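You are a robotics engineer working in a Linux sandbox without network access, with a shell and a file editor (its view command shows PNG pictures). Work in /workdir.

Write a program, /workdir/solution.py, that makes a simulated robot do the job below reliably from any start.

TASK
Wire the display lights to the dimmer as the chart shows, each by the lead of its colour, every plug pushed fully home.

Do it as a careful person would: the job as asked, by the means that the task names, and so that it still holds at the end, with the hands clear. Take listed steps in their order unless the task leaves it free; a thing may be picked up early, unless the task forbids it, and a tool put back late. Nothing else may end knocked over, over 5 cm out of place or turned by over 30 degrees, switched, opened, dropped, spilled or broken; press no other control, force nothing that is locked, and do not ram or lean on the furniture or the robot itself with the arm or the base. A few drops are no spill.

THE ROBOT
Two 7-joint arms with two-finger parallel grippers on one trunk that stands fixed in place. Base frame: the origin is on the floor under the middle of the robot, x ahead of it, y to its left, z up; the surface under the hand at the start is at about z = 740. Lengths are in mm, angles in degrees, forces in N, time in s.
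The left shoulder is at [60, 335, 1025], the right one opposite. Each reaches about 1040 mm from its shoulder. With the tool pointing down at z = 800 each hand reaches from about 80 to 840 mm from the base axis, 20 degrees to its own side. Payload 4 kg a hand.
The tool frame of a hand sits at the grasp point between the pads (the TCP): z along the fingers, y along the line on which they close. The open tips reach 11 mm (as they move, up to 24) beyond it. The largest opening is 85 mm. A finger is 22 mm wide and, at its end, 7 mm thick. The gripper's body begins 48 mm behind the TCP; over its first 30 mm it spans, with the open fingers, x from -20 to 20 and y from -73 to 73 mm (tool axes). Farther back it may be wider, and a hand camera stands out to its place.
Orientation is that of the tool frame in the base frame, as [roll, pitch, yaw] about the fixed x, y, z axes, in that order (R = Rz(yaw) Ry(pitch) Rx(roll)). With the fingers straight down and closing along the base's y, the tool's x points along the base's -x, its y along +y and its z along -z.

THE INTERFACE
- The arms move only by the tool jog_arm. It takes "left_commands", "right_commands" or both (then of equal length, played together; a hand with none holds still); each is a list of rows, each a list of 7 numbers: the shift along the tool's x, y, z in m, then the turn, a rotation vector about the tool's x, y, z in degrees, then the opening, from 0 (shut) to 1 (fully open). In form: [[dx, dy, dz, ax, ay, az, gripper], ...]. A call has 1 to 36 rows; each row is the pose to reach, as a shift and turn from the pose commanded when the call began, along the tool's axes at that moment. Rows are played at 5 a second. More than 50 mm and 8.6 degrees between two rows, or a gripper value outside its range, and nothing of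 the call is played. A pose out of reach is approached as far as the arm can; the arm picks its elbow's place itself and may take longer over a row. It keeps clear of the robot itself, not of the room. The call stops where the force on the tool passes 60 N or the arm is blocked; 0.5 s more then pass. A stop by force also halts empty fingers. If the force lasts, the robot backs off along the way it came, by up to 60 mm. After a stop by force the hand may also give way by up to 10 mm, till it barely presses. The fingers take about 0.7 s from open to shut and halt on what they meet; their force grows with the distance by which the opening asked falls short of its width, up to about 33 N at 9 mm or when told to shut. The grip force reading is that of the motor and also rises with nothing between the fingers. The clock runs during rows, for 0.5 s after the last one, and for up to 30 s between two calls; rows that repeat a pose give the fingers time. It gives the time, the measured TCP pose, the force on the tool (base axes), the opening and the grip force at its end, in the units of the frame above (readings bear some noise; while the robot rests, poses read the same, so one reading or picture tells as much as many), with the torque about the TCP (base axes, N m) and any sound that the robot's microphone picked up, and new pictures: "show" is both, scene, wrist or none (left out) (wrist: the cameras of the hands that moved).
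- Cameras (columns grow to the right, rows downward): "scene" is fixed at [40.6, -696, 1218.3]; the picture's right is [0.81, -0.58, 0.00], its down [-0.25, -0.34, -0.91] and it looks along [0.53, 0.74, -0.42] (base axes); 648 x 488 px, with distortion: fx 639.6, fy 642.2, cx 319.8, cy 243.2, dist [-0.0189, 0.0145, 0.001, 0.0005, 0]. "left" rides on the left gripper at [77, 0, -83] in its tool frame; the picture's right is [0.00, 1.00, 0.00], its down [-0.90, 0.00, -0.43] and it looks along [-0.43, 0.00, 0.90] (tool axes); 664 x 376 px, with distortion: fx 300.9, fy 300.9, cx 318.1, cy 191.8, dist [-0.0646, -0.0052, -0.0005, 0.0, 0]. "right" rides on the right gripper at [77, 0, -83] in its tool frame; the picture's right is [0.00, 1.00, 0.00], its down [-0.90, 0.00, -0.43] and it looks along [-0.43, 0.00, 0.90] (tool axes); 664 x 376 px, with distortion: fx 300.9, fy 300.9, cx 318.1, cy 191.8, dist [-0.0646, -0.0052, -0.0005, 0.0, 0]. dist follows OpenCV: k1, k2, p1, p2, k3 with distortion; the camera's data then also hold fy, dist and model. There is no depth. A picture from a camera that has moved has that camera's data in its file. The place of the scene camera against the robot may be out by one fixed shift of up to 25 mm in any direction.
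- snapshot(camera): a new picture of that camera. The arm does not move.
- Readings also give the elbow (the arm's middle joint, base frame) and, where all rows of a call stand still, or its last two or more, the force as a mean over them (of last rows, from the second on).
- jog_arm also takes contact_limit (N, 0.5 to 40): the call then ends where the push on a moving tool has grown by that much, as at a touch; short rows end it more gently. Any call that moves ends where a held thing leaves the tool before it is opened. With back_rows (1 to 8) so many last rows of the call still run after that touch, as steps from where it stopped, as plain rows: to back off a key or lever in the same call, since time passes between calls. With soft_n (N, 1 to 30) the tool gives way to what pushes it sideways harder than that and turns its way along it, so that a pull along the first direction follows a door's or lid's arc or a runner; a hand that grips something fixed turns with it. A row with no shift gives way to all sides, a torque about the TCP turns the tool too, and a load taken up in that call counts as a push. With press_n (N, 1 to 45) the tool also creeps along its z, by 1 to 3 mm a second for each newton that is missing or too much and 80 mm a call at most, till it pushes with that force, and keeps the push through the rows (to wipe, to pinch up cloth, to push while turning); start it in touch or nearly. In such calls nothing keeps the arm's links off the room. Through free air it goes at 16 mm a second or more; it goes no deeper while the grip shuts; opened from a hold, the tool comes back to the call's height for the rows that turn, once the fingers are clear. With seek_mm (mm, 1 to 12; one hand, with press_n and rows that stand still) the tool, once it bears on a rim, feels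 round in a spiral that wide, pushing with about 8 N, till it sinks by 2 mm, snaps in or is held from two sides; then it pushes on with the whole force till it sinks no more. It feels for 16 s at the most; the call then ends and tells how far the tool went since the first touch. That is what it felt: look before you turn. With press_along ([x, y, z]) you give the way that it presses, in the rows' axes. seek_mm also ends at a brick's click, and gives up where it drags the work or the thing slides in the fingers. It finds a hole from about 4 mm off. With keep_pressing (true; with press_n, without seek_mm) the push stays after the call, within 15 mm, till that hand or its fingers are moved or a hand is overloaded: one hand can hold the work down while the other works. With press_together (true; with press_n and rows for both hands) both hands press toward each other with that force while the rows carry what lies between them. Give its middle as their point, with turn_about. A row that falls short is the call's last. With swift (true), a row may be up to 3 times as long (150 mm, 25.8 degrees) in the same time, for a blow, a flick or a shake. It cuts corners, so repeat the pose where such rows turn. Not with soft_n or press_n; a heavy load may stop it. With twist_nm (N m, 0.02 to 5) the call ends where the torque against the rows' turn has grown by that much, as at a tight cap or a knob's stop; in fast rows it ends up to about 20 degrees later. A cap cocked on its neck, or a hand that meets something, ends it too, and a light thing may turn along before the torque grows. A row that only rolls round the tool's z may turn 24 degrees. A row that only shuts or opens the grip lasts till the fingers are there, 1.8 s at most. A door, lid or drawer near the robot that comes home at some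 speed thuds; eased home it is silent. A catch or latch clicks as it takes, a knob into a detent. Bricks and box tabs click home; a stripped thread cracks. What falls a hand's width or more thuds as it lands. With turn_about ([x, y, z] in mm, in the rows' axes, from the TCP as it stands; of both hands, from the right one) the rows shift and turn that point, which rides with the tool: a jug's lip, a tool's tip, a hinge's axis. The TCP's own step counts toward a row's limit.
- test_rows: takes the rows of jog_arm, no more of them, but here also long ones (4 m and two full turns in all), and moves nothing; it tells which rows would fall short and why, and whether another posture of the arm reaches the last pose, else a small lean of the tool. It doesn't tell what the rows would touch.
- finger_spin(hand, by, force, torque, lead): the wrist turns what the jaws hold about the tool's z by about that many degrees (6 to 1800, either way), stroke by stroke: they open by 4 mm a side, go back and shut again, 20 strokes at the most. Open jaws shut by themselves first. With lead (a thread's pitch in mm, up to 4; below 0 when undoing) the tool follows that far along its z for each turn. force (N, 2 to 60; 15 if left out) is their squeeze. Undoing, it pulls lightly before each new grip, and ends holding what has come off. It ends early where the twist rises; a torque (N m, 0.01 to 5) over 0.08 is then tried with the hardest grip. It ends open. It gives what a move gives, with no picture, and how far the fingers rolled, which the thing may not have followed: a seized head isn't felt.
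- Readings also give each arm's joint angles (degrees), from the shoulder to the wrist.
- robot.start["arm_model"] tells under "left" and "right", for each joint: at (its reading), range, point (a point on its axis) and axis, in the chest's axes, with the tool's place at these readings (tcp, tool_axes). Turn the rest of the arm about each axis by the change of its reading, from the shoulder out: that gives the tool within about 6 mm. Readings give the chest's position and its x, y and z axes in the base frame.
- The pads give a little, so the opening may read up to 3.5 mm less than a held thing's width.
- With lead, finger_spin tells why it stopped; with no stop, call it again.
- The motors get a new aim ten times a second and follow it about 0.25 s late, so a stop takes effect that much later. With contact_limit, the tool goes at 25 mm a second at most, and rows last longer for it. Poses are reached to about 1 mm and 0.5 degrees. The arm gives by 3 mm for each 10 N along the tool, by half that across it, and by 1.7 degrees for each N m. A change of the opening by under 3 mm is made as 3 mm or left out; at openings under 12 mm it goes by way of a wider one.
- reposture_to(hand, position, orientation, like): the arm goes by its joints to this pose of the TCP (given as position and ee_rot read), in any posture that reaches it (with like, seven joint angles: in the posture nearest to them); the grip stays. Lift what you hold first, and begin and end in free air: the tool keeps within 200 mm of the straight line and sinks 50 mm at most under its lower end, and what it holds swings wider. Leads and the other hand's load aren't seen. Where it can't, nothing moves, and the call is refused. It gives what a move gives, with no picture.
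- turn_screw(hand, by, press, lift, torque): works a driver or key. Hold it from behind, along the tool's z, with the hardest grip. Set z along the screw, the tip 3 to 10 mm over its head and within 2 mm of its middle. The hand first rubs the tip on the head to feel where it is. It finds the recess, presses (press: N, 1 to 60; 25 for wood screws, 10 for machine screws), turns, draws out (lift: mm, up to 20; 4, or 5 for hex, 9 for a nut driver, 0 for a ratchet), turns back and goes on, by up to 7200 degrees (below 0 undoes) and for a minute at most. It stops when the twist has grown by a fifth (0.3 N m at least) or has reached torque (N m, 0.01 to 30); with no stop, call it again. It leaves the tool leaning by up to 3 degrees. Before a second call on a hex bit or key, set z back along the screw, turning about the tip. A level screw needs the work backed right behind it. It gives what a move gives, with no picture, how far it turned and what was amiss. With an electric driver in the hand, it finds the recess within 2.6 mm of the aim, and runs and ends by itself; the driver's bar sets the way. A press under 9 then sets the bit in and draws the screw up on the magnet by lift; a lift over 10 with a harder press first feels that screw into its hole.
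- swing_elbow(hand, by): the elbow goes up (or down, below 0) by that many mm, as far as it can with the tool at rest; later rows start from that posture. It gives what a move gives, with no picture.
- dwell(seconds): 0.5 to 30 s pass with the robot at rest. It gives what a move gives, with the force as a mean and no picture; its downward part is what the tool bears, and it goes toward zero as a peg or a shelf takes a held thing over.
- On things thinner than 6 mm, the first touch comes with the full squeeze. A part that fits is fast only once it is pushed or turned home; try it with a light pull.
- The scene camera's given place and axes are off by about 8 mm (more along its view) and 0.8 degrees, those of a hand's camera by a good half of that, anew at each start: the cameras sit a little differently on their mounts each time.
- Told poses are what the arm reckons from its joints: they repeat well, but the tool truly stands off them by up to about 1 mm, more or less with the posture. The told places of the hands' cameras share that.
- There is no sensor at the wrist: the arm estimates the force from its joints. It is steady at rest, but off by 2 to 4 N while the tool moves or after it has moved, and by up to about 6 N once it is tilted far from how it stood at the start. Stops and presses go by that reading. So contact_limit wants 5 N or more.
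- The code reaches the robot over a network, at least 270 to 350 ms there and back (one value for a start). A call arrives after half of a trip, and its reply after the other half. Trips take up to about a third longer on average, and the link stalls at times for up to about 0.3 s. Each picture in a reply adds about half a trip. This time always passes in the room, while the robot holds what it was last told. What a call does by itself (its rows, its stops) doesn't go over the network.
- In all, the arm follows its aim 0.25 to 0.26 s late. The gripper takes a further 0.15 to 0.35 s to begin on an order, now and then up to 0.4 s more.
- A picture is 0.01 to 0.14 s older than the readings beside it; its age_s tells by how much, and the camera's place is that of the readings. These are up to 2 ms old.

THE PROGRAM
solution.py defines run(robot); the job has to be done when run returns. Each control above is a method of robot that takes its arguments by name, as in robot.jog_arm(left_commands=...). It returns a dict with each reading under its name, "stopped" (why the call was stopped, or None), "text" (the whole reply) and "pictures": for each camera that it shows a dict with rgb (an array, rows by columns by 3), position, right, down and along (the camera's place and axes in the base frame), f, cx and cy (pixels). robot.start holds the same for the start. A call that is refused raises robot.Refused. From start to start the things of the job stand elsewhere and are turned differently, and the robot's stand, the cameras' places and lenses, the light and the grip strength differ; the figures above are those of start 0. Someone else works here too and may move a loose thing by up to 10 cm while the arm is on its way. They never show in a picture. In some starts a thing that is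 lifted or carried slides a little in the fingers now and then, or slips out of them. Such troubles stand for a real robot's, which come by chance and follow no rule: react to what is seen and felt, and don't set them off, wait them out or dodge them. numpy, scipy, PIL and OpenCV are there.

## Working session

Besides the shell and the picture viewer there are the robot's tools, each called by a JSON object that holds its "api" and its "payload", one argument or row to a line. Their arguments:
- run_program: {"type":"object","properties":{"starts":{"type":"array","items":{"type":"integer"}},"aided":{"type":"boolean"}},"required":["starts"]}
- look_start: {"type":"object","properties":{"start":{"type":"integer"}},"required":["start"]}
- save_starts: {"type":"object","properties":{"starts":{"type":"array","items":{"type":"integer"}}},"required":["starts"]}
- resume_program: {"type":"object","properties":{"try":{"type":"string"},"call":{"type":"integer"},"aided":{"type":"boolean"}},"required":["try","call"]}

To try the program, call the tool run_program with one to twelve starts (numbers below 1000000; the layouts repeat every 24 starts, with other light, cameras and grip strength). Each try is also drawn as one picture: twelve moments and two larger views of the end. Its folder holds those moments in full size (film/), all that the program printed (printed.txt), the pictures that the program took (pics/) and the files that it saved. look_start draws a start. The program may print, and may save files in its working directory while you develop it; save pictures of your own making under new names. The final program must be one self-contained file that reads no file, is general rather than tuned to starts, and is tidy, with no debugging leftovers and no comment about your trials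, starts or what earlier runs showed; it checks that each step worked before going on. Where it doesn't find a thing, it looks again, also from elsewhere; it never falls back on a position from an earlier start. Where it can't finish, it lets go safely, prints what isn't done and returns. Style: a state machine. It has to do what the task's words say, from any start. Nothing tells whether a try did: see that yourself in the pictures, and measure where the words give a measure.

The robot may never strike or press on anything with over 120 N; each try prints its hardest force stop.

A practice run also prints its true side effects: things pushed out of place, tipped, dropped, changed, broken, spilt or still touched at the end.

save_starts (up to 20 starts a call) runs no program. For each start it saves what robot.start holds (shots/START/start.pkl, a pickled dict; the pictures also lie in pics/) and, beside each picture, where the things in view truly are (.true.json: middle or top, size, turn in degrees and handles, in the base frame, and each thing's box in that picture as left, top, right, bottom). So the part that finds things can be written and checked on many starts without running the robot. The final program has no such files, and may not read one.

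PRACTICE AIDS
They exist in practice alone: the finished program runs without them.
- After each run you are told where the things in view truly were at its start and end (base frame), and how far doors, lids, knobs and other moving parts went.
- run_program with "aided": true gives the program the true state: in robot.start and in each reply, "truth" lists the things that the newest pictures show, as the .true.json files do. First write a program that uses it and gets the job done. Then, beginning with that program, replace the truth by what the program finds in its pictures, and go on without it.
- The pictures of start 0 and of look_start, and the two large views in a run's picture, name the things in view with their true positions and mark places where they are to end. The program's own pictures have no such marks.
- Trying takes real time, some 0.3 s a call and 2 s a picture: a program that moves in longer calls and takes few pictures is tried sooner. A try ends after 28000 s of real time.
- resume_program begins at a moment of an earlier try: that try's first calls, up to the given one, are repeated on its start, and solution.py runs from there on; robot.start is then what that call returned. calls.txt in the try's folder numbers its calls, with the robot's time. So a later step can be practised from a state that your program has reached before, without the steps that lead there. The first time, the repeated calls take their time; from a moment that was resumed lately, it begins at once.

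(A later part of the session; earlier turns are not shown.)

```bash
cd /workdir && cat src/50_planning.py src/60_arms.py
```

```text
# ---------------------------------------------------------------------------
# Planning of grasps, and of places at which to lay a plug down
# ---------------------------------------------------------------------------

GRIP_SHIFT = -4.0                   # at best the pads hold a plug this far ahead of its middle
CARRY_HEIGHT = 85.0                 # of a carried plug, above the table
TURNING_ROOM = 110.0                # a hand this far from the row can turn freely
TABLE_DEPTH = 290.0                 # a hand lays nothing down farther from the row


@lru_cache(maxsize=None)
def gripper_points(opening):
    """Points all over the fingers, the gripper's body and its camera, in the tool's axes."""
    parts = [*finger_parts(opening), box((-45, 45), (-45, 45), (-200, -80)), box((-62, 0), (-30, 30), (-200, -100)),
             box((40, 104), (-27, 27), (-125, -58))]
    points = [a + (b - a) * share for part in parts for a, b in itertools.combinations(part, 2)
              for share in np.linspace(0, 1, 5)]
    return np.unique(np.round(points), axis=0)


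def gripper_is_clear(tool, opening, row, seated):
    """Whether the gripper keeps off the boxes, what stands on them, and the plugs that are home."""
    x, y, z = row.local(tool.apply(gripper_points(opening))).T
    hits = ((x > -3) & (z < 64)) | ((x > 20) & (z < 225))
    for pose in seated:
        hits |= (x > -42) & (np.abs(y - row.local(pose.p)[1]) < 11) & (np.abs(z - SOCKET_HEIGHT) < 9)
    return not hits.any()


@dataclass(eq=False)
class Grasp:
    hand: str
    piece: Piece
    shift: float                    # along the piece, from its middle
    lean: float = 0.0
    about: float = 0.0              # 180 with the camera ahead of the piece

    @property
    def opening(self):
        return self.piece.width + (10.0 if self.piece.is_plug else 12.0)

    @cached_property
    def point(self):
        return self.piece.pose.apply([self.shift, 0.0, 0.0])

    @cached_property
    def plug_pose(self):
        """The plug that is moved. Held by its cord, it is taken to trail straight ahead of the fingers."""
        pose = self.piece.pose
        return pose.shifted(pose.R[:, 0] * min(self.piece.arc, 120.0) + UP * (PLUG_HEIGHT - self.piece.height) / 2)

    @cached_property
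    def pinched(self):
        """The area of stray cord that would come between the pads."""
        return self.piece.stray_area(self.shift, 12, self.piece.width / 2 + (1.5 if self.piece.is_plug else 6.0))

    @cached_property
    def trodden(self):
        """The area of stray cord under and between the fingers."""
        return self.piece.stray_area(self.shift, 13, self.opening / 2 + 9)

    @cached_property
    def tool(self):
        """The tool's pose: its tips just off the table, or just above a cord that lies beside the plug."""
        axes = tool_axes(self.piece.pose.yaw + self.about, self.lean)
        lowest = (finger_parts(self.piece.width)[0] @ axes.T)[:, 2].min()
        clearance = 4.5 if self.piece.is_plug and self.trodden > 8 else 1.3
        return Pose(self.point + axes[:, 2] * (clearance - self.piece.height / 2 - lowest) / axes[2, 2], axes)

    @property
    def is_in_reach(self):
        return in_reach(self.hand, self.tool) and in_reach(self.hand, self.tool.shifted(UP * CARRY_HEIGHT))

    def inserts(self, seat):
        """Whether a plug that is held like this can be pushed into this seat."""
        return (self.piece.is_plug and GRIP_SHIFT - 5 <= self.shift <= GRIP_SHIFT and self.lean >= 0
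                and not self.about and self.pinched < 8
                and in_reach(self.hand, seat @ self.piece.pose.inverse() @ self.tool))

    @property
    def awkwardness(self):
        hold = abs(self.shift - GRIP_SHIFT) / 25 if self.piece.is_plug else 0.5 + self.piece.arc / 70
        blocked = self.piece.stray_area(self.shift, 11, self.opening / 2 + 7, bulky=True) > 10
        return (hold + abs(self.lean) / 30 + self.about / 300 + self.pinched / 8 + self.trodden / 100 + 4.0 * blocked
                + 4.0 * max(0.8 - self.piece.score, 0.0))

    def likeness(self, other):
        """How much this grasp should be shunned because the other one has led to nothing."""
        distance = np.linalg.norm(other.point - self.point)
        if other.piece.colour != self.piece.colour or distance > 26:
            return 0.0
        return 0.8 + 1.0 * (distance < 8) + 0.6 * (other.hand == self.hand and other.about == self.about)


def grasps_of(piece):
    """All the ways of taking a piece that are worth a thought."""
    shifts = (GRIP_SHIFT, GRIP_SHIFT - 5, 4.0, 12.0, 18.0, -14.0, -18.0) if piece.is_plug else (0.0,)
    leans = (0.0, 10.0, 20.0, -15.0) if piece.is_plug else (0.0, 15.0, -15.0)
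    return [Grasp(hand, piece, shift, lean, about)
            for hand in HANDS for shift in shifts for lean in leans for about in (0.0, 180.0)]


def would_curl(plug, plugs, socket, sockets):
    """Whether a lead would get a loop in it: it lies smoothly if its left plug goes to its left socket."""
    leftward = sum(each.pose.R[:, 1] for each in plugs)
    left_plug = max(plugs, key=lambda each: each.pose.p @ leftward)
    return (plug is left_plug) != (socket is max(sockets, key=lambda each: each.along))


def is_handy(plug_pose, seat):
    """Whether one of the hands can take a plug from this pose straight to its seat."""
    grips = [Pose(np.array([GRIP_SHIFT, 0.0, 0.0]), tool_axes(0.0, lean)).nudged([0, 0, -20, 0, 0, 0])
             for lean in (0.0, 10.0, 20.0)]
    return any(in_reach(hand, seat @ grip) and in_reach(hand, plug_pose @ grip, spare=35.0)
               for hand in HANDS for grip in grips)


def resting_places(now, arc, row, sockets, sights, anchors, used):
    """Poses at which to lay a held plug, the best first: near by, clear of other leads and within its lead's length.

    A plug that is held by its cord, `arc` behind it, only follows well when it is drawn straight back.
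    """
    steps = lattice(np.arange(-240.0, -99.0, 20.0), np.arange(sockets[-1].along - 60, sockets[0].along + 61, 20.0),
                    (PLUG_HEIGHT / 2,), (0, 25, -25, 50, -50, 90, -90, 135, -135))
    places = places_around(row, steps + [0.0, 0.0, 0.0, now.yaw - row.yaw])
    around = lattice(np.arange(-28.0, 29.0, 3.0), np.arange(-27.0, 28.0, 3.0), (-3,))
    clutter = np.max([rate(sight.view, sight.clutter, (around, np.full(len(around), 9.0)), places)
                      for sight in sights], 0)
    moved = (places[:, :2] - now.p[:2]) @ [1, 1j] / np.exp(1j * np.radians(places[:, 3]))
    costs = clutter / 30 + np.abs(moved) / 100 + np.abs(steps[:, 3]) / 60
    if arc:
        costs += (np.abs(moved.imag) + 2 * np.maximum(moved.real + 50, 0)) * arc / 3000
    costs += sum(10.0 * (np.linalg.norm(places[:, :3] - pose.p, axis=1) > 0.72 * LEAD_LENGTH) for pose in anchors)
    costs += sum(1.0 * (np.linalg.norm(places[:, :3] - pose.p, axis=1) < 30) for pose in used)
    return [pose_at(place) for place in places[np.argsort(costs)[:600]]]


# ---------------------------------------------------------------------------
# The arms
# ---------------------------------------------------------------------------

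WORKING_POSTURE = [-40.0, 22.0, -70.0, 88.0, -160.0, -85.0, -25.0]


class Arms:
    """Moves the hands by poses in the base frame and keeps the newest readings."""

    def __init__(self, robot):
        self.robot, self.reply = robot, robot.start
        self.openings = {hand: FULL_OPENING for hand in HANDS}
        self.mounts = {hand: level_pose(np.zeros(3), 0.0) for hand in HANDS}
        self.views, self.heard = {}, ""

    def pose(self, hand):
        axes = Rotation.from_euler("xyz", self.reply[hand + "_ee_rot"], degrees=True).as_matrix()
        return Pose(np.array(self.reply[hand + "_position"], float), axes)

    def width(self, hand):
        return float(self.reply[hand + "_gripper_width"])

    def joints(self, hand):
        return np.array(self.reply[hand + "_joint angles"], float)

    def is_at(self, hand, pose, distance=3.0, angle=3.0):
        step = self.pose(hand).step_to(pose)
        return np.linalg.norm(step[:3]) < distance and np.linalg.norm(step[3:]) < angle

    def call(self, control, **orders):
        """Calls one of the robot's controls; tells whether it ran to its end."""
        try:
            self.reply = reply = getattr(self.robot, control)(**orders)
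        except self.robot.Refused:
            return False
        self.heard += " " + str(reply.get("heard") or "")
        for hand, picture in (reply.get("pictures") or {}).items():
            if hand in HANDS:
                self.views[hand] = View(picture, hand, self.pose(hand), self.width(hand), self.mounts)
        return not reply.get("stopped")

    def rows(self, hand, poses):
        steps = [self.pose(hand).step_to(pose) for pose in poses]
        opening = self.openings[hand] / FULL_OPENING
        return [[*map(float, step[:3] / 1000), *map(float, step[3:]), opening] for step in steps]

    def path(self, hand, waypoints, stride):
        """Poses from the present one through the waypoints, close enough together for rows."""
        poses, here = [], self.pose(hand)
        for waypoint in waypoints:
            swing = facing(hand, waypoint) - facing(hand, here)
            rest = Rotation.from_matrix(here.R.T @ turn("z", -swing) @ waypoint.R).as_rotvec()
            angle = abs(swing) + np.degrees(np.linalg.norm(rest))
            count = int(max(np.linalg.norm(waypoint.p - here.p) / stride, angle / 7.8)) + 1
            poses += [Pose(here.p + (waypoint.p - here.p) * share,
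                           turn("z", swing * share) @ here.R @ Rotation.from_rotvec(rest * share).as_matrix())
                      for share in np.arange(1, count + 1) / count]
            here = waypoint
        return poses

    def move(self, stride=45.0, look=False, limit=None, **waypoints):
        """Takes one or both hands through their waypoints; tells whether nothing stopped them."""
        paths = {hand: self.path(hand, poses, stride) for hand, poses in waypoints.items()}
        length = max(map(len, paths.values())) + 1
        paths = {hand: poses + poses[-1:] * (length - len(poses)) for hand, poses in paths.items()}
        for first in range(0, length, 22):
            orders = {hand + "_commands": self.rows(hand, poses[first:first + 22]) for hand, poses in paths.items()}
            if limit:
                orders["contact_limit"] = limit
            if look and first + 22 >= length:
                orders["show"] = "wrist"
            if not self.call("jog_arm", **orders):
                return False
        return True

    def go(self, hand, *waypoints, **options):
        return self.move(**{hand: waypoints}, **options)

    def feel(self, hand, goal, force, stride):
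        """Goes toward a pose until the tool meets something with this force, and leaves no push on it."""
        if self.go(hand, goal, stride=stride, limit=force):
            here = self.pose(hand)
            if np.linalg.norm(here.p - goal.p) > 3.0:
                self.go(hand, here.shifted(here.p - goal.p))

    def stay(self, hand, **options):
        """Rows that stand still, for the fingers to move or for a press."""
        rows = [[0.0] * 6 + [self.openings[hand] / FULL_OPENING]] * 4
        return self.call("jog_arm", **{hand + "_commands": rows}, **options)

    def set_opening(self, hand, opening):
        self.openings[hand] = opening
        self.stay(hand)

    def in_working_posture(self, hand):
        joints = self.joints(hand)
        return joints[1] > 0 and joints[2] < 30 and joints[4] < 0 and joints[5] < 0

    def take_working_posture(self, hand, pose):
        """Goes to this pose with the elbow out and the wrist turned over, so that the tool can turn both ways."""
        angles = Rotation.from_matrix(pose.R).as_euler("xyz", degrees=True)
        self.call("reposture_to", hand=hand, position=pose.p.tolist(), orientation=angles.tolist(), like=WORKING_POSTURE)
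```

```bash
cd /workdir && sed -n 1,420p src/70_job.py
```

```text
# ---------------------------------------------------------------------------
# The job, as a state machine: each state is a method that returns the next.
# ---------------------------------------------------------------------------

TRAVEL_HEIGHT = TABLE + 225.0       # of an empty hand's TCP: above all that stands in the row
HOVER = 70.0                        # of the last look before a grasp, above it
SEATED = 14.0                       # from the row's front to the middle of a plug that is home
RUN_UP = 17.0                       # a push begins this far from home
TOUCH, SNAG = 8.0, 14.0             # forces at which the fingers have met something, and a carried lead is caught
PUSHES = (28.0, 40.0)
MOST_ROUNDS = 45


@dataclass(eq=False)
class Move:
    """What is to be done with one plug: put into its socket, or laid where it can be taken better."""
    grasp: Grasp
    socket: Socket
    direct: bool
    in_socket: bool = False         # it only needs another push
    held: Pose = None               # the plug, in the tool's axes
    width: float = 0.0              # of what the fingers shut on

    @property
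    def hand(self):
        return self.grasp.hand

    @property
    def on_edge(self):
        """Whether a flat plug was taken as it stood on its narrow side."""
        return self.grasp.piece.width > PLUG_HEIGHT and abs(self.width - PLUG_HEIGHT) < 1.3

    def tool_for(self, plug_pose):
        return plug_pose @ self.held.inverse()


class Job:
    def __init__(self, robot):
        self.arms = Arms(robot)
        self.row, self.row_views, self.sockets, self.wiring = None, [], [], {}
        self.sights, self.pieces, self.move, self.doubtful = [], [], None, {}
        self.tries, self.failed_grasps, self.used_places = Counter(), [], []

    def note(self, *words):
        getattr(self.arms.robot, "note", lambda *a: None)(*words)

    def run(self):
        state = self.take_posture
        while state:
            self.tries[state.__name__] += 1
            self.note("STATE", state.__name__)
            state = state()

    # ----- getting to know the room -----

    def take_posture(self):
        places = [(420, 300, 1080, 0), (450, 335, 1120, -20), (400, 250, 1060, -30), (380, 380, 1100, 20)]
        x, y, z, yaw = places[(self.tries["take_posture"] - 1) % len(places)]
        poses = {hand: Pose(np.array([x, SIDE[hand] * y, z], float), tool_axes(SIDE[hand] * yaw)) for hand in HANDS}
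        self.arms.move(**{hand: [pose] for hand, pose in poses.items()})
        for hand in HANDS:
            if not self.arms.in_working_posture(hand):
                self.arms.take_working_posture(hand, poses[hand])
        if all(map(self.arms.in_working_posture, HANDS)):
            return self.locate_row
        return self.take_posture if self.tries["take_posture"] < 8 else self.finish

    def locate_row(self):
        x, y, lean = [(360, 190, 12), (300, 250, 10), (440, 160, 15)][self.tries["locate_row"] - 1]
        self.arms.move(look=True, **{hand: [camera_over([x, SIDE[hand] * y, 1150], 0, lean)] for hand in HANDS})
        self.row = find_row(self.arms.views.values())
        if self.row:
            return self.measure_sockets
        return self.locate_row if self.tries["locate_row"] < 3 else self.finish

    def measure_sockets(self):
        again = self.tries["measure_sockets"] - 1
        distance, drop = 215 + 25 * again, 42 - 3 * again
        for hand in HANDS:
            side = SIDE[hand]
            self.park(OTHER[hand])
            for along, yaw, lean in ((400, 0, 22), (280, 0, 22), (150, 0, 22), (130, -32, 18), (60, 32, 18), (10, 0, 10)):
                aim = self.row.apply([0.0, side * (along + 45 * again), SOCKET_HEIGHT])
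                yaw = self.row.yaw + side * yaw
                sight = turn("z", yaw) @ turn("y", drop + (22 - lean) * 0.8)[:, 0]
                self.row_views.append(self.look(hand, aim - distance * sight, yaw, lean))
        self.row, self.sockets = measure_row(self.row, self.row_views, self.arms.mounts)
        self.note("row", self.row.p.round(1), round(self.row.yaw, 2), [(s.kind[0], round(float(s.along), 1), len(s.sightings)) for s in self.sockets])
        if len(self.sockets) == 8:
            return self.read_chart
        return self.measure_sockets if again < 2 else self.finish

    def read_chart(self):
        views = [("right", -80, -30, 450, 28), ("left", -80, 30, 450, 28), ("right", -40, -110, 400, 35),
                 ("left", -40, 110, 400, 35), ("right", -130, 0, 400, 38), ("left", -130, 0, 500, 22)]
        hand, ahead, aside, height, lean = views[self.tries["read_chart"] - 1]
        self.park(OTHER[hand])
        view = self.look(hand, self.row.apply([ahead, self.middle + aside, height]), self.row.yaw, lean)
        wiring, match = read_wiring(view, self.row, self.sockets)
        self.note("chart", round(match, 2), {c: [round(s.along - self.middle) for s in ss] for c, ss in wiring.items()})
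        if match > 0.8 - 0.03 * (self.tries["read_chart"] - 1):
            self.wiring = wiring
            return self.survey
        return self.read_chart if self.tries["read_chart"] < len(views) else self.finish

    # ----- one plug after the other -----

    def survey(self):
        """Looks over the whole table with both hands, and from another place after each setback."""
        if all(socket.filled for socket in self.sockets):
            return self.inspect
        if self.tries["survey"] > MOST_ROUNDS:
            return self.finish
        back, apart = [(195, 170), (140, 200), (240, 165), (180, 280)][self.tries["setback"] % 4]
        self.arms.openings.update(left=FULL_OPENING, right=FULL_OPENING)
        self.arms.move(look=True, **{hand: [within_reach(hand, camera_over(
            self.row.apply([-back, self.middle + SIDE[hand] * apart, 370.0]), self.row.yaw, -9))] for hand in HANDS})
        self.sights = [Sight(self.arms.views[hand], self.row, self.seated(self.sockets)) for hand in HANDS]
        self.pieces = [piece for colour in self.wiring for piece in self.pieces_of(colour)]
        self.note("plugs", " ".join("%s %d,%d,%d %.2f" % (p.colour[:3], *p.pose.p[:2], p.pose.yaw, p.score) for p in self.pieces if p.is_plug))
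        return self.choose

    def choose(self):
        self.move = self.best_move(self.pieces)
        if self.move is None:
            self.tries["setback"] += 1
            return self.inspect
        self.tries["approach"] = 0
        return self.approach

    def approach(self):
        """Hovers over the piece and looks again: it may lie otherwise than it seemed, or have been moved."""
        arms, hand, piece = self.arms, self.move.hand, self.move.grasp.piece
        grasp = self.move.grasp
        self.note("move", hand, piece.colour, piece.pose.p[:2].round(), round(piece.pose.yaw), "arc", piece.arc, "shift", grasp.shift, "lean", grasp.lean, "about", grasp.about, "pin", grasp.pinched, "trod", grasp.trodden, "direct", self.move.direct, round(self.move.socket.along - self.middle))
        if not self.hover():
            return self.give_up_grasp
        sight = Sight(arms.views[hand], self.row, self.seated(self.sockets))
        if piece.is_plug:
            seen = [plug for plug in sight.plugs(piece.colour, piece.width)
                    if np.linalg.norm(plug.pose.p - piece.pose.p) < 30][:1]
            seen += [part for plug in seen for part in follow_cord([sight], plug, 100.0)[::2]]
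        else:
            seen = sight.cord_near(piece)
        self.note("seen", len(seen), [(p.pose.p.round(1).tolist(), round(p.pose.yaw, 1), round(p.score, 2)) for p in seen[:1]])
        move = self.best_move(seen, planned=self.move)
        if move is None:
            return self.give_up_grasp
        self.move = move
        leeway = (12.0 if move.direct else 24.0) * self.tries["approach"] ** 0.5
        if move.hand == hand and arms.is_at(hand, move.grasp.tool.shifted(UP * HOVER), leeway, leeway):
            return self.grip
        return self.approach if self.tries["approach"] < 3 else self.give_up_grasp

    def grip(self):
        arms, move = self.arms, self.move
        hand, grasp, tool = move.hand, move.grasp, move.grasp.tool
        arms.openings[hand] = grasp.opening
        arms.go(hand, tool.shifted(UP * 22))
        arms.feel(hand, tool, TOUCH, stride=4.5)
        self.note("grip", "arc", grasp.piece.arc, "shift", grasp.shift, "lean", grasp.lean, "pin", grasp.pinched, "trod", grasp.trodden, "direct", self.move.direct, "short", round(arms.pose(hand).p[2] - tool.p[2], 1))
        if not arms.is_at(hand, tool, 4.5, 4.0):
            return self.give_up_grasp
        move.held = tool.at_height(arms.pose(hand).p[2]).inverse() @ grasp.plug_pose
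        arms.set_opening(hand, 0.0)
        move.width = arms.width(hand)
        self.note("gripped", move.width)
        fits = abs(move.width - grasp.piece.width) < 1.3 if grasp.piece.is_plug else 2.0 < move.width < 6.0
        if move.in_socket:
            move.socket.filled = move.width > CORD_WIDTH + 3
        if not (fits or move.on_edge):
            arms.set_opening(hand, grasp.opening)
            return self.give_up_grasp
        move.direct = move.direct and fits
        return self.push if move.in_socket else self.lift

    def give_up_grasp(self):
        self.note("give up", self.arms.reply["stopped"])
        self.failed_grasps.append(self.move.grasp)
        self.tries["setback"] += 1
        for hand in HANDS:
            self.retreat(hand)
        return self.survey

    def lift(self):
        """Draws the plug out from under whatever lies on its front, and raises it clear of the other leads."""
        arms, move = self.arms, self.move
        grasp, start = move.grasp, arms.pose(move.hand)
        draw = 15.0 if move.direct else 35.0 if grasp.shift <= 0 else 0.0
        drawn = start.shifted(UP * 5 - grasp.piece.pose.R[:, 0] * draw)
        if not gripper_is_clear(drawn, grasp.opening, self.row, self.seated(self.sockets)):
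            drawn = start.shifted(UP * 5)
        lifted = self.off_the_row(drawn.shifted(UP * ((CARRY_HEIGHT if move.direct else 38.0) - 11.0)))
        if arms.go(move.hand, drawn, lifted, limit=SNAG) and self.is_holding() and move.direct:
            return self.carry
        return self.lay_down

    def carry(self):
        if self.arms.go(self.move.hand, self.before_socket(), limit=SNAG, look=True) and self.is_holding():
            self.tries["search"] = 0
            return self.align
        return self.lay_down

    def align(self):
        """Brings the plug down in front of its socket."""
        arms, hand = self.arms, self.move.hand
        if arms.go(hand, self.tool_at(45.0).shifted(UP * 12), self.tool_at(RUN_UP + 1), stride=20.0):
            arms.go(hand, self.tool_at(RUN_UP))
        return self.push if self.is_holding() and arms.is_at(hand, self.tool_at(RUN_UP)) else self.withdraw

    def push(self):
        """Pushes the plug in until it snaps home; harder if it has entered but not snapped."""
        arms, hand = self.arms, self.move.hand
        arms.heard = ""
        for force in PUSHES:
            arms.feel(hand, self.tool_at(-force), force, stride=(self.gap() + force) / 20)
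            self.note("pushed", force, "gap", round(self.gap(), 1), "off", self.row.R.T.dot(arms.pose(hand).p - self.tool_at(0).p).round(1), arms.heard.split(), arms.reply["stopped"] and arms.reply["stopped"][:30], arms.reply[hand + "_force"])
            if self.has_snapped() or self.gap() > 7.0 or not self.is_holding():
                break
        if self.has_snapped() or self.move.in_socket:
            self.move.socket.filled = True
            return self.release
        return self.search if self.is_holding() and not self.tries["search"] else self.withdraw

    def search(self):
        """Feels round for the socket's mouth with the plug's tip."""
        arms, hand = self.arms, self.move.hand
        arms.go(hand, self.tool_at(RUN_UP), stride=5.0)
        arms.feel(hand, self.tool_at(-5.0), 6.0, stride=2.0)
        arms.stay(hand, press_n=PUSHES[-1], press_along=(self.row.R[:, 0] @ arms.pose(hand).R).tolist(), seek_mm=5.0)
        self.note("sought", "gap", round(self.gap(), 1), "off", self.row.R.T.dot(arms.pose(hand).p - self.tool_at(0).p).round(1), arms.heard.split(), arms.reply["stopped"], arms.reply[hand + "_force"])
        self.move.socket.filled = self.has_snapped()
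        return self.release if self.move.socket.filled else self.withdraw

    def withdraw(self):
        arms, hand = self.arms, self.move.hand
        self.tries[hand, self.move.socket] += 1
        arms.go(hand, arms.pose(hand).shifted(-self.row.R[:, 0] * 30), stride=5.0)
        if self.is_holding():
            arms.go(hand, self.before_socket(), limit=SNAG)
        return self.lay_down

    def lay_down(self):
        """Lays the plug on a clear part of the table, from where it will be taken anew."""
        arms, move = self.arms, self.move
        hand = move.hand
        if arms.width(hand) < 1.5:
            self.note("lost", arms.width(hand), arms.reply["stopped"])
            return self.release
        self.note("lay", arms.width(hand), arms.reply["stopped"])
        place = self.resting_place()
        self.note("place", place.p.round(), round(place.yaw))
        self.failed_grasps.append(move.grasp)
        self.used_places.append(place)
        tool = move.tool_for(place)
        if not arms.go(hand, tool.at_height(arms.pose(hand).p[2]), limit=SNAG):
            tool = arms.pose(hand).at_height(tool.p[2])
        if move.on_edge and self.is_holding():
            tool = self.rolled_over(tool)
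            arms.go(hand, tool.shifted(UP * 25))
        arms.feel(hand, tool.shifted(UP * 0.5), TOUCH, stride=5.0)
        return self.release

    def release(self):
        arms, move = self.arms, self.move
        lost_at_socket = not self.is_holding() and self.gap() < 50.0
        arms.set_opening(move.hand, move.grasp.opening)
        self.retreat(move.hand)
        return self.inspect if lost_at_socket else self.survey

    # ----- the end -----

    def inspect(self):
        """Looks at all sockets from above, for plugs that stand out, are missing, or are there unknown to it."""
        self.doubtful = {}
        for hand, sockets in zip(HANDS, (self.sockets[:4], self.sockets[:3:-1])):
            self.park(OTHER[hand])
            self.arms.openings[hand] = FULL_OPENING
            for pair in (sockets[:2], sockets[2:]):
                along = np.mean([socket.along for socket in pair])
                view = self.look(hand, self.row.apply([-115.0, along, 270.0]), self.row.yaw, 5.0)
                for socket in pair:
                    colour, width, seat = self.colour_of(socket), PLUG_WIDTH[socket.kind], self.seat(socket)
                    out = standing_out(view, colour, width, seat)
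                    self.note("inspect", colour, socket.filled, out and round(out, 1))
                    if (out is None or out > 2.5) if socket.filled else out is not None:
                        pose = seat.nudged([-np.clip(out or 0.0, 0.0, 9.0), 0, 0, 0, 0, 0])
                        self.doubtful[socket] = Piece(colour, width, pose, 1.0, Sight(view, self.row, []))
            self.retreat(hand)
        if any(self.tries[socket] < 2 for socket in self.doubtful):
            return self.reseat
        return self.finish if all(socket.filled for socket in self.sockets) else self.survey

    def reseat(self):
        """Takes hold of a doubtful plug in its socket, to push it once more or to feel that it isn't there."""
        socket = min(self.doubtful, key=self.tries.__getitem__)
        self.tries[socket] += 1
        grasps = [Grasp(hand, self.doubtful[socket], GRIP_SHIFT, lean) for lean in (0.0, 10.0, 20.0) for hand in HANDS]
        grasp = max(grasps, key=lambda grasp: (grasp.is_in_reach, -grasp.lean, SIDE[grasp.hand] * grasp.point[1]))
        self.move = Move(grasp, socket, direct=True, in_socket=True)
        return self.grip if self.hover() else self.give_up_grasp

    def finish(self):
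        for hand in HANDS:
            self.park(hand)
        if not self.wiring:
            print("Not done: no lead is plugged in, as the sockets and the chart could not be made out.")
        for colour, sockets in self.wiring.items():
            for socket, name in zip(sockets, ("the dimmer", "its light")):
                if not socket.filled:
                    print(f"Not done: the {colour} lead is not plugged into {name}.")
                elif socket in self.doubtful:
                    print(f"Not sure: the {colour} lead was pushed into {name}, but does not look fully home.")

    # ----- sockets -----

    @property
    def middle(self):
        return np.mean([socket.along for socket in self.sockets])

    def colour_of(self, socket):
        return next(colour for colour, sockets in self.wiring.items() if socket in sockets)

    def seat(self, socket):
        """The pose of a plug that is home in this socket."""
        return self.row @ level_pose([-SEATED, socket.along, SOCKET_HEIGHT], 0.0)

    def seated(self, sockets):
        return [self.seat(socket) for socket in sockets if socket.filled]

    # ----- the hands -----

    def look(self, hand, position, yaw, lean):
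        self.arms.go(hand, within_reach(hand, camera_over(position, yaw, lean)), look=True)
        return self.arms.views[hand]

    def raised(self, hand, pose):
        return within_reach(hand, pose.at_height(max(pose.p[2], TRAVEL_HEIGHT)))

    def retreat(self, hand):
        """Draws a hand back along its fingers and up to the height at which it travels."""
        here = self.arms.pose(hand)
        if here.p[2] < TRAVEL_HEIGHT - 5:
            drawn = here.nudged([0, 0, -30, 0, 0, 0])
            self.arms.go(hand, drawn, self.raised(hand, Pose(drawn.p, tool_axes(tool_yaw(here)))))

    def park(self, hand):
        parking = Pose(np.array([330.0, SIDE[hand] * 440.0, 1030.0]), tool_axes(0.0))
        if not self.arms.is_at(hand, parking):
            self.retreat(hand)
            self.arms.go(hand, parking)

    def hover(self):
        """Brings the hand over the planned grasp and takes a picture; tells whether it got there."""
        arms, hand = self.arms, self.move.hand
        goal = self.move.grasp.tool.shifted(UP * HOVER)
        way = [goal]
        if not arms.is_at(hand, goal, 40.0, 25.0):
            self.park(OTHER[hand])
            way = [self.raised(hand, arms.pose(hand)), self.raised(hand, goal), goal]
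        arms.openings[hand] = self.move.grasp.opening
        return arms.go(hand, *way, look=True) and arms.is_at(hand, goal, 8.0, 5.0)

    def off_the_row(self, tool):
        """This pose of the tool, drawn back from the row as far as is safe for turning."""
        return tool.shifted(-self.row.R[:, 0] * max(self.row.local(tool.p)[0] + TURNING_ROOM, 0.0))

    # ----- the held plug -----

    def is_holding(self):
        return abs(self.arms.width(self.move.hand) - self.move.width) < 2.0

    def tool_at(self, gap):
        """The tool's pose that has the held plug in line with its socket, this far from home."""
        return self.move.tool_for(self.seat(self.move.socket).shifted(-self.row.R[:, 0] * gap))

    def before_socket(self):
        return self.off_the_row(self.tool_at(0.0).shifted(UP * (CARRY_HEIGHT - SOCKET_HEIGHT)))

    def gap(self):
        return float((self.tool_at(0.0).p - self.arms.pose(self.move.hand).p) @ self.row.R[:, 0])

    def has_snapped(self):
        return "snap" in self.arms.heard and self.gap() < 12.0

    def resting_place(self):
        """The best place that the hand can lay its plug at, if possible one that leads straight to the socket."""
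        move, here = self.move, self.arms.pose(self.move.hand)
        now, seated = here @ move.held, self.seated(self.sockets)
        anchors = self.seated(self.wiring[move.grasp.piece.colour])
        fallback = None
        for place in resting_places(now, move.grasp.piece.arc, self.row, self.sockets, self.sights, anchors, self.used_places):
            tool = move.tool_for(place)
            if (-TABLE_DEPTH < self.row.local(tool.p)[0] < 10 - TURNING_ROOM and in_reach(move.hand, tool)
                    and abs(facing(move.hand, tool) - facing(move.hand, here)) < 140
                    and gripper_is_clear(tool, move.grasp.opening, self.row, seated)):
                if is_handy(place, self.seat(move.socket)):
                    return place
                fallback = fallback or place
        return fallback or level_pose([*now.p[:2], TABLE + PLUG_HEIGHT / 2], now.yaw)

    def rolled_over(self, tool):
        """This pose of the tool, rolled so far that a plug on its narrow side tips onto a broad one."""
        self.tries["roll"] += 1
        plug = tool @ self.move.held
        tool = self.move.tool_for(plug.nudged([0, 0, 0, 45.0 * (-1) ** self.tries["roll"], 0, 0]))
        return tool.shifted(UP * (TABLE + 2.0 - tool.apply(gripper_points(self.move.grasp.opening))[:, 2].min()))

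    # ----- choosing -----

    def pieces_of(self, colour):
        """The loose plugs of a lead, and the pieces of its cord by which they can be fetched."""
        sockets = self.wiring[colour]
        home = self.seated(sockets)
        if len(home) == 2:
            return []
        plugs = distinct(plug for sight in self.sights for plug in sight.plugs(colour, PLUG_WIDTH[sockets[0].kind]))
        plugs = plugs[:2 - len(home)]
        return (plugs + [piece for plug in plugs for piece in follow_cord(self.sights, plug, 180.0)[::2]]
                + [piece for seat in home for piece in far_end(self.sights, colour, seat)])
```

```bash
cd /workdir && sed -n 420,460p src/70_job.py; cat src/30_row.py | sed -n 1,170p
```

```text
                + [piece for seat in home for piece in far_end(self.sights, colour, seat)])

    def best_move(self, pieces, planned=None):
        """The cheapest move with any of these pieces that the gripper has room for."""
        moves = [Move(grasp, socket, grasp.inserts(self.seat(socket)))
                 for piece in pieces for grasp in grasps_of(piece) if grasp.is_in_reach
                 for socket in ([planned.socket] if planned else self.wiring[piece.colour]) if not socket.filled]
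        moves.sort(key=lambda move: self.cost(move) + (self.detour(move, planned) if planned else self.delay(move)))
        seated = self.seated(self.sockets)
        return next((move for move in moves if gripper_is_clear(move.grasp.tool, move.grasp.opening, self.row, seated)), None)

    def cost(self, move):
        misses = 0.5 * min(self.tries[move.hand, move.socket], 2)
        return move.grasp.awkwardness + sum(map(move.grasp.likeness, self.failed_grasps)) + (misses if move.direct else 1.5)

    def detour(self, move, planned):
        """The cost of changing a plan when the hand is already over the piece."""
        return (0.5 * (move.hand != planned.hand) + 0.5 * (move.grasp.about != planned.grasp.about)
                + np.linalg.norm(move.grasp.point - planned.grasp.point) / 80)

    def delay(self, move):
        """Plugs near the row go first, before other cords come to lie on them, and a lead that is begun is finished."""
        piece = move.grasp.piece
        plugs = [other for other in self.pieces if other.is_plug and other.colour == piece.colour]
        distance = max((-self.row.local(plug.pose.p)[0] for plug in ([piece] if piece.is_plug else plugs)), default=200.0)
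        begun = self.move is not None and self.move.grasp.piece.colour == piece.colour
        curls = piece.is_plug and len(plugs) == 2 and would_curl(piece, plugs, move.socket, self.wiring[piece.colour])
        return distance / 70 - 1.0 * begun + 1.0 * curls


def run(robot):
    Job(robot).run()



# ---------------------------------------------------------------------------
# The row of boxes and its sockets. The row's frame stands on the table in the
# plane of the boxes' fronts: x into the boxes, y along them, z up.
# ---------------------------------------------------------------------------

SOCKET_HEIGHT = 30.0


def box_feet(view):
    """Points at which, going away from the robot, the pale table gives way to something large and dark."""
    xs, ys = np.arange(250.0, 1000.0, 1.0), np.arange(-800.0, 800.0, 2.0)
    points = grid(level_pose([0.0, 0.0, TABLE], 0.0), xs, ys, 0.0)
    grey, seen = view.sample(view.grey, points), view.sample(view.unhidden(16), points) > 0.99
    dark = cv2.morphologyEx(((grey < 0.55) & seen).astype(np.uint8), cv2.MORPH_OPEN, np.ones((21, 13), np.uint8))
    pale = ndimage.uniform_filter1d(((grey > 0.62) & seen).astype(float), 24, axis=0)
    step = np.gradient(ndimage.gaussian_filter(grey, 1.0), axis=0)
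    feet = [[xs[i - 4 + np.argmin(step[i - 4:i + 16, j])], ys[j], TABLE]
            for i, j in np.argwhere(np.diff(dark.astype(int), axis=0) > 0)
            if 20 <= i < len(xs) - 20 and pale[i - 20, j] > 0.4]
    return np.array(feet).reshape(-1, 3)


def find_row(views):
    """The frame of the nearest line along which dark boxes stand."""
    feet = np.concatenate([box_feet(view) for view in views])
    lines = [np.abs(feet @ heading(yaw) - depth) < 6 for yaw in np.arange(-30.0, 30.1, 1.0)
             for depth in np.unique(np.round(feet @ heading(yaw) / 4) * 4)]
    lines = [line for line in lines if line.sum() >= 60]
    if not lines:
        return None
    nearest = np.median(feet[min(lines, key=lambda line: np.median(feet[line, 0])), 0])
    feet = feet[max((line for line in lines if np.median(feet[line, 0]) < nearest + 60), key=np.sum)]
    slope, depth = np.polyfit(feet[:, 1], feet[:, 0], 1)
    return level_pose([depth, 0.0, TABLE], -np.degrees(np.arctan(slope)))


def socket_patterns(kind, pitch):
    """The look of a socket's mouth and of its rim, as two orthonormal patterns with no mean."""
    y, z = np.meshgrid(np.arange(-26, 27) * pitch, np.arange(-15, 16) * pitch, indexing="ij")
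    outside = np.hypot(y, z) - 3.1 if kind == "round" else np.maximum(np.abs(y) - 6.5, np.abs(z) - 2.8)
    looks = [np.ones_like(y), 1 / (1 + np.exp(outside / 0.45)), np.exp(-0.5 * ((outside - 0.8) / 0.8) ** 2)]
    patterns = np.linalg.qr(np.stack(looks, -1).reshape(-1, 3))[0].T
    return patterns[1:].reshape(2, *y.shape).astype(np.float32)


def find_sockets(view, row):
    """The empty sockets in one view of the row's front, each as its kind and its pixel."""
    pitch = 0.4
    ys = row.local(view.pose.p)[1] + np.arange(-230.0, 230.0, pitch)
    zs = SOCKET_HEIGHT + np.arange(-16.0, 16.0, pitch)
    points = grid(row, 0.0, ys, zs)
    image = np.log(view.sample(view.balanced, points) + 0.2)
    usable = cv2.erode(view.sample(view.unhidden(6), points), np.ones((53, 31), np.uint8), borderValue=0) > 0.99
    sight = points - view.pose.p
    usable &= (sight @ row.R[:, 0] > 0.45 * np.linalg.norm(sight, axis=-1)) & (np.abs(zs - SOCKET_HEIGHT) < 7)
    found = []
    for kind in ("round", "flat"):
        patterns = socket_patterns(kind, pitch)
        window = np.ones_like(patterns[0])
        spread = cv2.filter2D(image ** 2, -1, window) - cv2.filter2D(image, -1, window) ** 2 / window.size
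        explained = sum(cv2.filter2D(image, -1, pattern) ** 2 for pattern in patterns).sum(2)
        score = explained / (spread.sum(2) + 1e-4 * window.size)
        for i, j in np.argwhere(usable & (score > 0.5) & (score == ndimage.maximum_filter(score, 21))):
            point = row.apply([0.0, ys[i] + pitch * peak_offset(*score[i - 1:i + 2, j]),
                               zs[j] + pitch * peak_offset(*score[i, j - 1:j + 2])])
            found.append((score[i, j], kind, point))
    kept = []
    for _, kind, point in sorted(found, key=lambda entry: -entry[0]):
        if all(np.linalg.norm(point - other) > 15 for _, other in kept):
            kept.append((kind, point))
    return [(kind, view.project(point)) for kind, point in kept]


def finger_marks(views):
    """Where one hand's open fingers end in its pictures: (point from the told camera, picture axis, pixel)."""
    view, marks = views[0], []
    grey = np.percentile([each.grey for each in views], 85, axis=0)
    pad, tip = view.opening / 2, tip_reach(view.opening)
    for side in (1, -1):
        column, line = np.round(view.project(view.tool.apply([0.0, side * (pad + 3), tip]), view.told)).astype(int)
        window = grey[line - 50:line + 50, column + side * 60:column - side * 60:-side]
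        pieces = ndimage.label(cv2.morphologyEx((window < 0.5).astype(np.uint8), cv2.MORPH_OPEN, disc(3)))[0]
        finger = np.argwhere(pieces == np.bincount(pieces[-1], minlength=2)[1:].argmax() + 1)
        top, inner = finger[:, 0].min(), finger[:, 1].max()
        if top < 6 or inner > window.shape[1] - 7:
            continue
        down = -np.gradient(window[top - 5:top + 5, finger[finger[:, 0] <= top + 1, 1]].mean(1))
        inward = np.gradient(window[finger[finger[:, 1] == inner, 0], inner - 4:inner + 6].mean(0))
        marks += [([10.0, side * (pad + 3.5), tip - 0.7], 1, line - 50 + top - 5 + peak(down)),
                  ([-10.0, side * pad, tip - 2.0], 0, column + side * (60 - (inner - 4 + peak(inward))))]
    return [(np.mean([each.told.local(each.tool.apply(point)) for each in views], 0), axis, pixel)
            for point, axis, pixel in marks]


@dataclass(eq=False)
class Socket:
    along: float                    # its place along the row
    sightings: list = field(default_factory=list)
    kinds: list = field(default_factory=list)
    filled: bool = False

    @property
    def kind(self):
        return max(("flat", "round"), key=self.kinds.count)


def group_sightings(row, views, trust_depth):
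    """The sockets that at least two of these views show, from left to right."""
    sockets = []
    for view in views:
        feet = row.local(box_feet(view))[:, 0] if not trust_depth else np.zeros(0)
        feet = feet[np.abs(feet) < 20]
        front = row.shifted(row.R[:, 0] * (np.median(feet) if len(feet) > 15 else 0.0))
        for kind, pixel in find_sockets(view, front):
            along = row.local(view.on_plane(pixel, front.p, front.R[:, 0]))[1]
            socket = next((socket for socket in sockets if abs(socket.along - along) < 14), None)
            if socket is None:
                sockets.append(socket := Socket(along))
            socket.sightings.append((view, pixel))
            socket.kinds.append(kind)
    return sorted((socket for socket in sockets if len(socket.sightings) > 1), key=lambda socket: -socket.along)


def adjust(row, sockets, marks, mounts):
    """Fits the row, its sockets and the mounts of both cameras to all sightings and finger marks."""
    origin = level_pose(np.zeros(3), 0.0)

    def unpack(values):
        fitted = {hand: origin.nudged(values[6 * k:6 * k + 6]) for k, hand in enumerate(HANDS)}
        return fitted, row.nudged([values[12], 0.0, 0.0, 0.0, 0.0, values[13]]), values[14:]

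    def misses(values):
        fitted, frame, places = unpack(values)
        return np.reshape([view.project(frame.apply([0.0, along, SOCKET_HEIGHT]), view.told @ fitted[view.hand]) - pixel
                           for socket, along in zip(sockets, places) for view, pixel in socket.sightings], (-1, 2))

    def residuals(values):
        fitted = unpack(values)[0]
        fingers = [view.project(point, fitted[view.hand])[axis] - pixel
                   for view, found in marks for point, axis, pixel in found]
        priors = values / np.r_[[20, 20, 30, 2, 2, 2] * 2, np.full(len(values) - 12, 1e3)]
        return np.r_[misses(values).ravel(), fingers, priors[:14]]

    start = np.r_[np.zeros(14), [socket.along for socket in sockets]]
    best = least_squares(residuals, least_squares(residuals, start, loss="soft_l1").x, loss="cauchy", f_scale=1.0).x
    errors = iter(np.linalg.norm(misses(best), axis=1))
    fitted, frame, places = unpack(best)
    mounts.update(fitted)
    for socket, along in zip(sockets, places):
        socket.along = along
        socket.sightings = [sighting for sighting in socket.sightings if next(errors) < 2.5]
    return frame


def measure_row(row, views, mounts):
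    """Calibrates the cameras and measures the row; returns it with the sockets that were seen well."""
    by_hand = [[view for view in views if view.hand == hand] for hand in HANDS]
    marks = [(own[0], finger_marks(own)) for own in by_hand if own]
    sockets = []
    for stage in range(3):
        row = adjust(row, sockets, marks, mounts)
        if stage < 2:
            sockets = group_sightings(row, views, trust_depth=stage > 0)
    return row, [socket for socket in sockets if len(socket.sightings) > 1]
```

```bash
cd /workdir && cat tools/lib.py tools/brief.py tools/dump.py tools/t_plan.py tools/t_cord.py tools/mk.sh dev/recorder.py dev/main.py; ls runs | tail -30; ls runs/013_start1 | head -30
```

```text
import glob, pickle, json, sys, os
sys.path.insert(0,'/workdir/tools')
from tile import tile
exec(''.join(open(f).read() for f in sorted(glob.glob('/workdir/src/*.py'))))
np.set_printoptions(suppress=True,precision=2,linewidth=200)
def ident(): return {h:level_pose(np.zeros(3),0) for h in HANDS}
def load(run):
    run=glob.glob(f'/workdir/runs/{run}*')[0] if not os.path.exists(run) else run
    return pickle.load(open(run+'/log.pkl','rb'))
def pic(r,c):
    p=dict(r['pictures'][c])
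    if 'rgb' not in p: p['rgb']=cv2.imdecode(p['png'],1)
    return p
def toolpose(r,h): return Pose(np.array(r[h+'_position'],float),Rotation.from_euler('xyz',r[h+'_ee_rot'],degrees=True).as_matrix())
def view(r,h,mounts=None): return View(pic(r,h),h,toolpose(r,h),r[h+'_gripper_width'],mounts or ident())
def shot(s): return pickle.load(open(f'/workdir/shots/{s}/start.pkl','rb'))
def bgr(v): return v.rgb[...,::-1].copy()
def rundir(run): return glob.glob(f'/workdir/runs/{run}')[0] if glob.glob(f'/workdir/runs/{run}') else glob.glob(f'/workdir/runs/{run}*')[0]
def load(run): return pickle.load(open(rundir(run)+'/log.pkl','rb'))
def cal(run):
    r,m,S=pickle.load(open(rundir(run)+'/cal2.pkl','rb'))
    return Pose(*r),{h:Pose(*v) for h,v in m.items()},[Socket(a,[],[k]) for k,a in S]
def notes(run): return [(int(l.split()[0]),l.split(' ',1)[1].strip()) for l in open(rundir(run)+'/notes.txt')]
def tplugs(r): return [(t['name'].split()[0],t['centre'],t['yaw']+90,t['tilt']) for t in r.get('truth',{}).get('things',[]) if 'plug' in t['name']] if isinstance(r.get('truth'),dict) else [(t['name'].split()[0],t['centre'],t['yaw']+90,t['tilt']) for t in r.get('truth') or [] if 'plug' in t['name']]
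import sys,re,glob
for run in sys.argv[1:]:
    out=[];cur=''
    for l in open(f'/workdir/runs/{run}/notes.txt'):
        k,t=l.rstrip().split(' ',1); w=t.split()
        if w[0]=='move':
            m=re.match(r'move (\w)\w+ (\w{3})\w* \[\s*(\S+?)\.\s+(\S+?)\.\s*\] (\S+) arc (\S+) shift (\S+) lean (\S+) about (\S+) pin (\d+) trod (\d+) direct (\w)\w+ (\S+)',t).groups()
            cur+=' | ' if cur else '%s '%k
            cur+='%s %s %s,%s,%s'%m[:5]+(' arc%d'%float(m[5]) if float(m[5]) else ' s%d'%float(m[6]))+(' L%d'%float(m[7]) if float(m[7]) else '')+(' A' if float(m[8]) else '')+(' D' if m[11]=='T' else ' i')+m[12]
        elif w[0]=='seen' and w[1]=='0': cur+=' UNSEEN'
        elif w[0]=='grip':
            d=dict(zip(w[1::2],w[2::2])); cur+=' >'+('arc%d'%float(d['arc']) if float(d['arc']) else 's%d'%float(d['shift']))+' p%s t%s %s h%s'%(d['pin'],d['trod'],d['direct'][0],d['short'])
        elif w[0]=='gripped': cur+=' w'+w[1]
        elif w[0] in('pushed','sought'): cur+=' %s gap%s%s'%(w[0][0].upper(),w[w.index('gap')+1],' SNAP' if 'snap' in t else ' off'+t[t.index('off [')+4:t.index(']')+1].replace('  ',' '))
        elif w[0]=='give': cur+=' GIVEUP'
        elif w[0]=='lost': cur+=' LOST'
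        elif w[0]=='lay': cur+=' lay'+('(snag)' if 'stopped' in t else '')
        elif w[0]=='place': cur+=t[5:].replace(' 746.','').replace('  ',' ').replace('.','')
        elif w[0]=='inspect':
            if w[2]=='False' and w[3]=='None': continue
            if w[3]=='None' or abs(float(w[3])+0.8)>1.2: cur+=' INSP %s %s %s'%tuple(w[1:])
        elif w[0] in('haul','tangled','freed'): cur+=' '+t.upper()
        elif w[0]=='STATE' and w[1] in('survey','finish') and cur:
            if not re.search(r'^[^|]* D\S+ >s-[49] p\d+ t\d+ T h\S+ w\S+ P gap\S+ SNAP$',cur): out.append(cur)
            cur=''
    print('==',run); print('\n'.join(out))
from lib import *
run,h=sys.argv[1:3]; L=load(run); N=notes(run)
for i in range(int(sys.argv[3]),int(sys.argv[4])+1):
    r=L[i]; p=toolpose(r,h); st=[t for k,t in N if k<i and t.startswith('STATE')][-1][6:]
    print(i,st,round(r['time']),p.p.round(1),'yaw %.0f'%tool_yaw(p),'w',r[h+'_gripper_width'],'F',r[h+'_force'],r.get('heard') or '',(r.get('stopped') or '')[15:75])
from lib import *
from t_cord import seats, draw, COL
import time
C=['blue','black','red','blue','yellow','black','red','yellow']
class R: start={}
ims=[]
for arg in sys.argv[1:]:
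    run,ks=arg.split(':'); L=load(run); row,m,S=cal(run)
    for k in eval(ks+','):
        j=Job(R); j.row=row; j.sockets=S; j.arms.reply=L[k]
        j.wiring={c:tuple(sorted([s for s,cc in zip(S,C) if cc==c],key=lambda s:abs(s.along-j.middle))) for c in set(C)}
        st=seats(L[k],row,S)
        for s in S: s.filled=any(np.linalg.norm(p.p-j.seat(s).p)<3 for _,p in st)
        t=time.time()
        j.sights=[Sight(view(L[k],h,m),row,j.seated(S)) for h in HANDS]
        j.pieces=[p for c in j.wiring for p in j.pieces_of(c)]; t1=time.time()
        mv=j.best_move(j.pieces); g=mv.grasp; t2=time.time()
        j.move=mv; mv.held=g.tool.inverse()@g.plug_pose
        j.arms.pose=lambda h: j.off_the_row(g.tool.shifted(UP*32-g.piece.pose.R[:,0]*35))
        pl=j.resting_place()
        print(run,k,'%.1f %.1f %.1f'%(t1-t,t2-t1,time.time()-t2),len(j.pieces),g.hand,g.piece.colour,g.piece.pose.p.round(),round(g.piece.pose.yaw),'arc',g.piece.arc,'sh',g.shift,'lean',g.lean,g.about,'pin',g.pinched,g.trodden,mv.direct,round(mv.socket.along-j.middle),'cost %.2f'%j.cost(mv),'place',pl.p.round(),round(pl.yaw))
        v=g.piece.sight.view; im=bgr(v)
        for part in finger_parts(g.opening)[::4]:
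            q=v.project(g.tool.apply(part[1::2])); cv2.polylines(im,[cv2.convexHull(np.round(q).astype(np.int32))],True,(0,255,0),1)
        if not mv.direct: draw(im,v,Piece('red',12,pl,1,None),(255,255,255))
        ims.append(im[:300])
cv2.imwrite('view/a.png',tile(ims,2))
from lib import *
import time
W={'red':12,'black':12,'blue':16,'yellow':16}
COL={'red':(255,0,255),'blue':(255,255,0),'yellow':(0,160,0),'black':(0,255,255)}
def draw(im,v,p,col):
    if p.is_plug:
        q=v.project(p.pose.apply([[23,0,0],[14,p.width/2,6],[-13,p.width/2,6],[-13,-p.width/2,6],[14,-p.width/2,6]]))
        cv2.polylines(im,[np.round(q*16).astype(np.int32)],True,col,1,cv2.LINE_AA,4)
    else:
        cv2.circle(im,tuple(np.round(v.project(p.pose.p)*16).astype(int).tolist()),20,col,-1,cv2.LINE_AA,4)
def seats(r,row,S):
    out=[]
    for n,c,y,t in tplugs(r):
        l=row.local(c)
        if l[2]>24 and l[0]>-20: out.append((n,row@level_pose([-14,min(S,key=lambda s:abs(s.along-l[1])).along,30],0)))
    return out
if __name__=='__main__':
  ims=[]
  for arg in sys.argv[1:]:
    run,ks=arg.split(':'); L=load(run); row,m,S=cal(run)
    for k in eval(ks+','):
        st=seats(L[k],row,S); t=time.time()
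        ss=[Sight(view(L[k],h,m),row,[p for _,p in st]) for h in HANDS]; ps=[]; out=[]
        for c in W:
            mine=[p for n,p in st if n==c]
            found=distinct(p for s in ss for p in s.plugs(c,W[c]))[:2-len(mine)]
            ps+=found
            e=(mine+[p.pose for p in found])[:1]
            for pose in e:
                q=follow_cord(ss,Piece(c,W[c],pose,1,ss[0]),620); ps+=q; out.append((c,len(mine),q[-1].arc if q else None))
        print(run,k,round(time.time()-t,1),out)
        for s in ss:
            im=bgr(s.view)
            for p in ps: draw(im,s.view,p,COL[p.colour])
            ims.append(im[:300])
  cv2.imwrite('view/a.png',tile(ims,2))
#!/bin/sh
cd /workdir && cat src/*.py dev/recorder.py ${1:-dev/main.py} > solution.py && python -m py_compile solution.py && rm -rf __pycache__


# ---- development only: records every call and reply ----
import pickle as _pk, time as _tm
class _Recorder:
    def __init__(s, robot):
        s._r = robot; s.Refused = robot.Refused; s.log = []; s.notes=[]; s.n=0
        s.start = robot.start; s._keep('start', {}, robot.start)
    def _keep(s, name, kw, reply):
        r = dict(reply); pics = {}
        for c, p in (r.get('pictures') or {}).items():
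            p = dict(p); p['png'] = cv2.imencode('.png', np.asarray(p.pop('rgb')), [cv2.IMWRITE_PNG_COMPRESSION,1])[1]; pics[c] = p
        r['pictures'] = pics; r['_call'] = (name, kw); r['_n']=s.n; s.log.append(r)
    def __getattr__(s, name):
        def call(**kw):
            s.n+=1
            try: reply = getattr(s._r, name)(**kw)
            except s.Refused as e:
                s.notes.append((len(s.log)-1,'REFUSED %s %s'%(name,e))); raise
            s._keep(name, kw, reply); return reply
        return call
    def note(s,*a): s.notes.append((len(s.log)-1,' '.join(str(v) for v in a)))
    def save(s):
        _pk.dump(s.log, open('log.pkl', 'wb'))
        open('notes.txt','w').write(''.join('%d %s\n'%n for n in s.notes))

class DevJob(Job):
    def survey(self):
        if self.arms.reply['time']>1000 and not all(s.filled for s in self.sockets): return self.finish
        return super().survey()
def run(robot):
    robot=_Recorder(robot); job=DevJob(robot)
    try: job.run()
    finally:
        print({k:v for k,v in job.tries.items() if k in ('survey','lay_down','give_up_grasp','withdraw','inspect','reseat','roll','measure_sockets','read_chart')})
        robot.save(); _pk.dump(((job.row.p,job.row.R) if job.row else None,{h:(m.p,m.R) for h,m in job.arms.mounts.items()},[(s.kind,s.along) for s in job.sockets]),open('cal2.pkl','wb'))
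004_start0
005_start0
006_start0
007_start0
008_start0
009_start15
009_start18
009_start20
009_start21
009_start3
009_start8
010_start13
010_start3
011_start20
011_start3
012_start0
012_start21
012_start8
013_start0
013_start1
013_start10
013_start11
013_start2
013_start21
013_start3
013_start4
013_start5
013_start6
013_start7
013_start9
cal2.pkl
calls.txt
film
film.png
log.pkl
notes.txt
pics
printed.txt
solution.py
```

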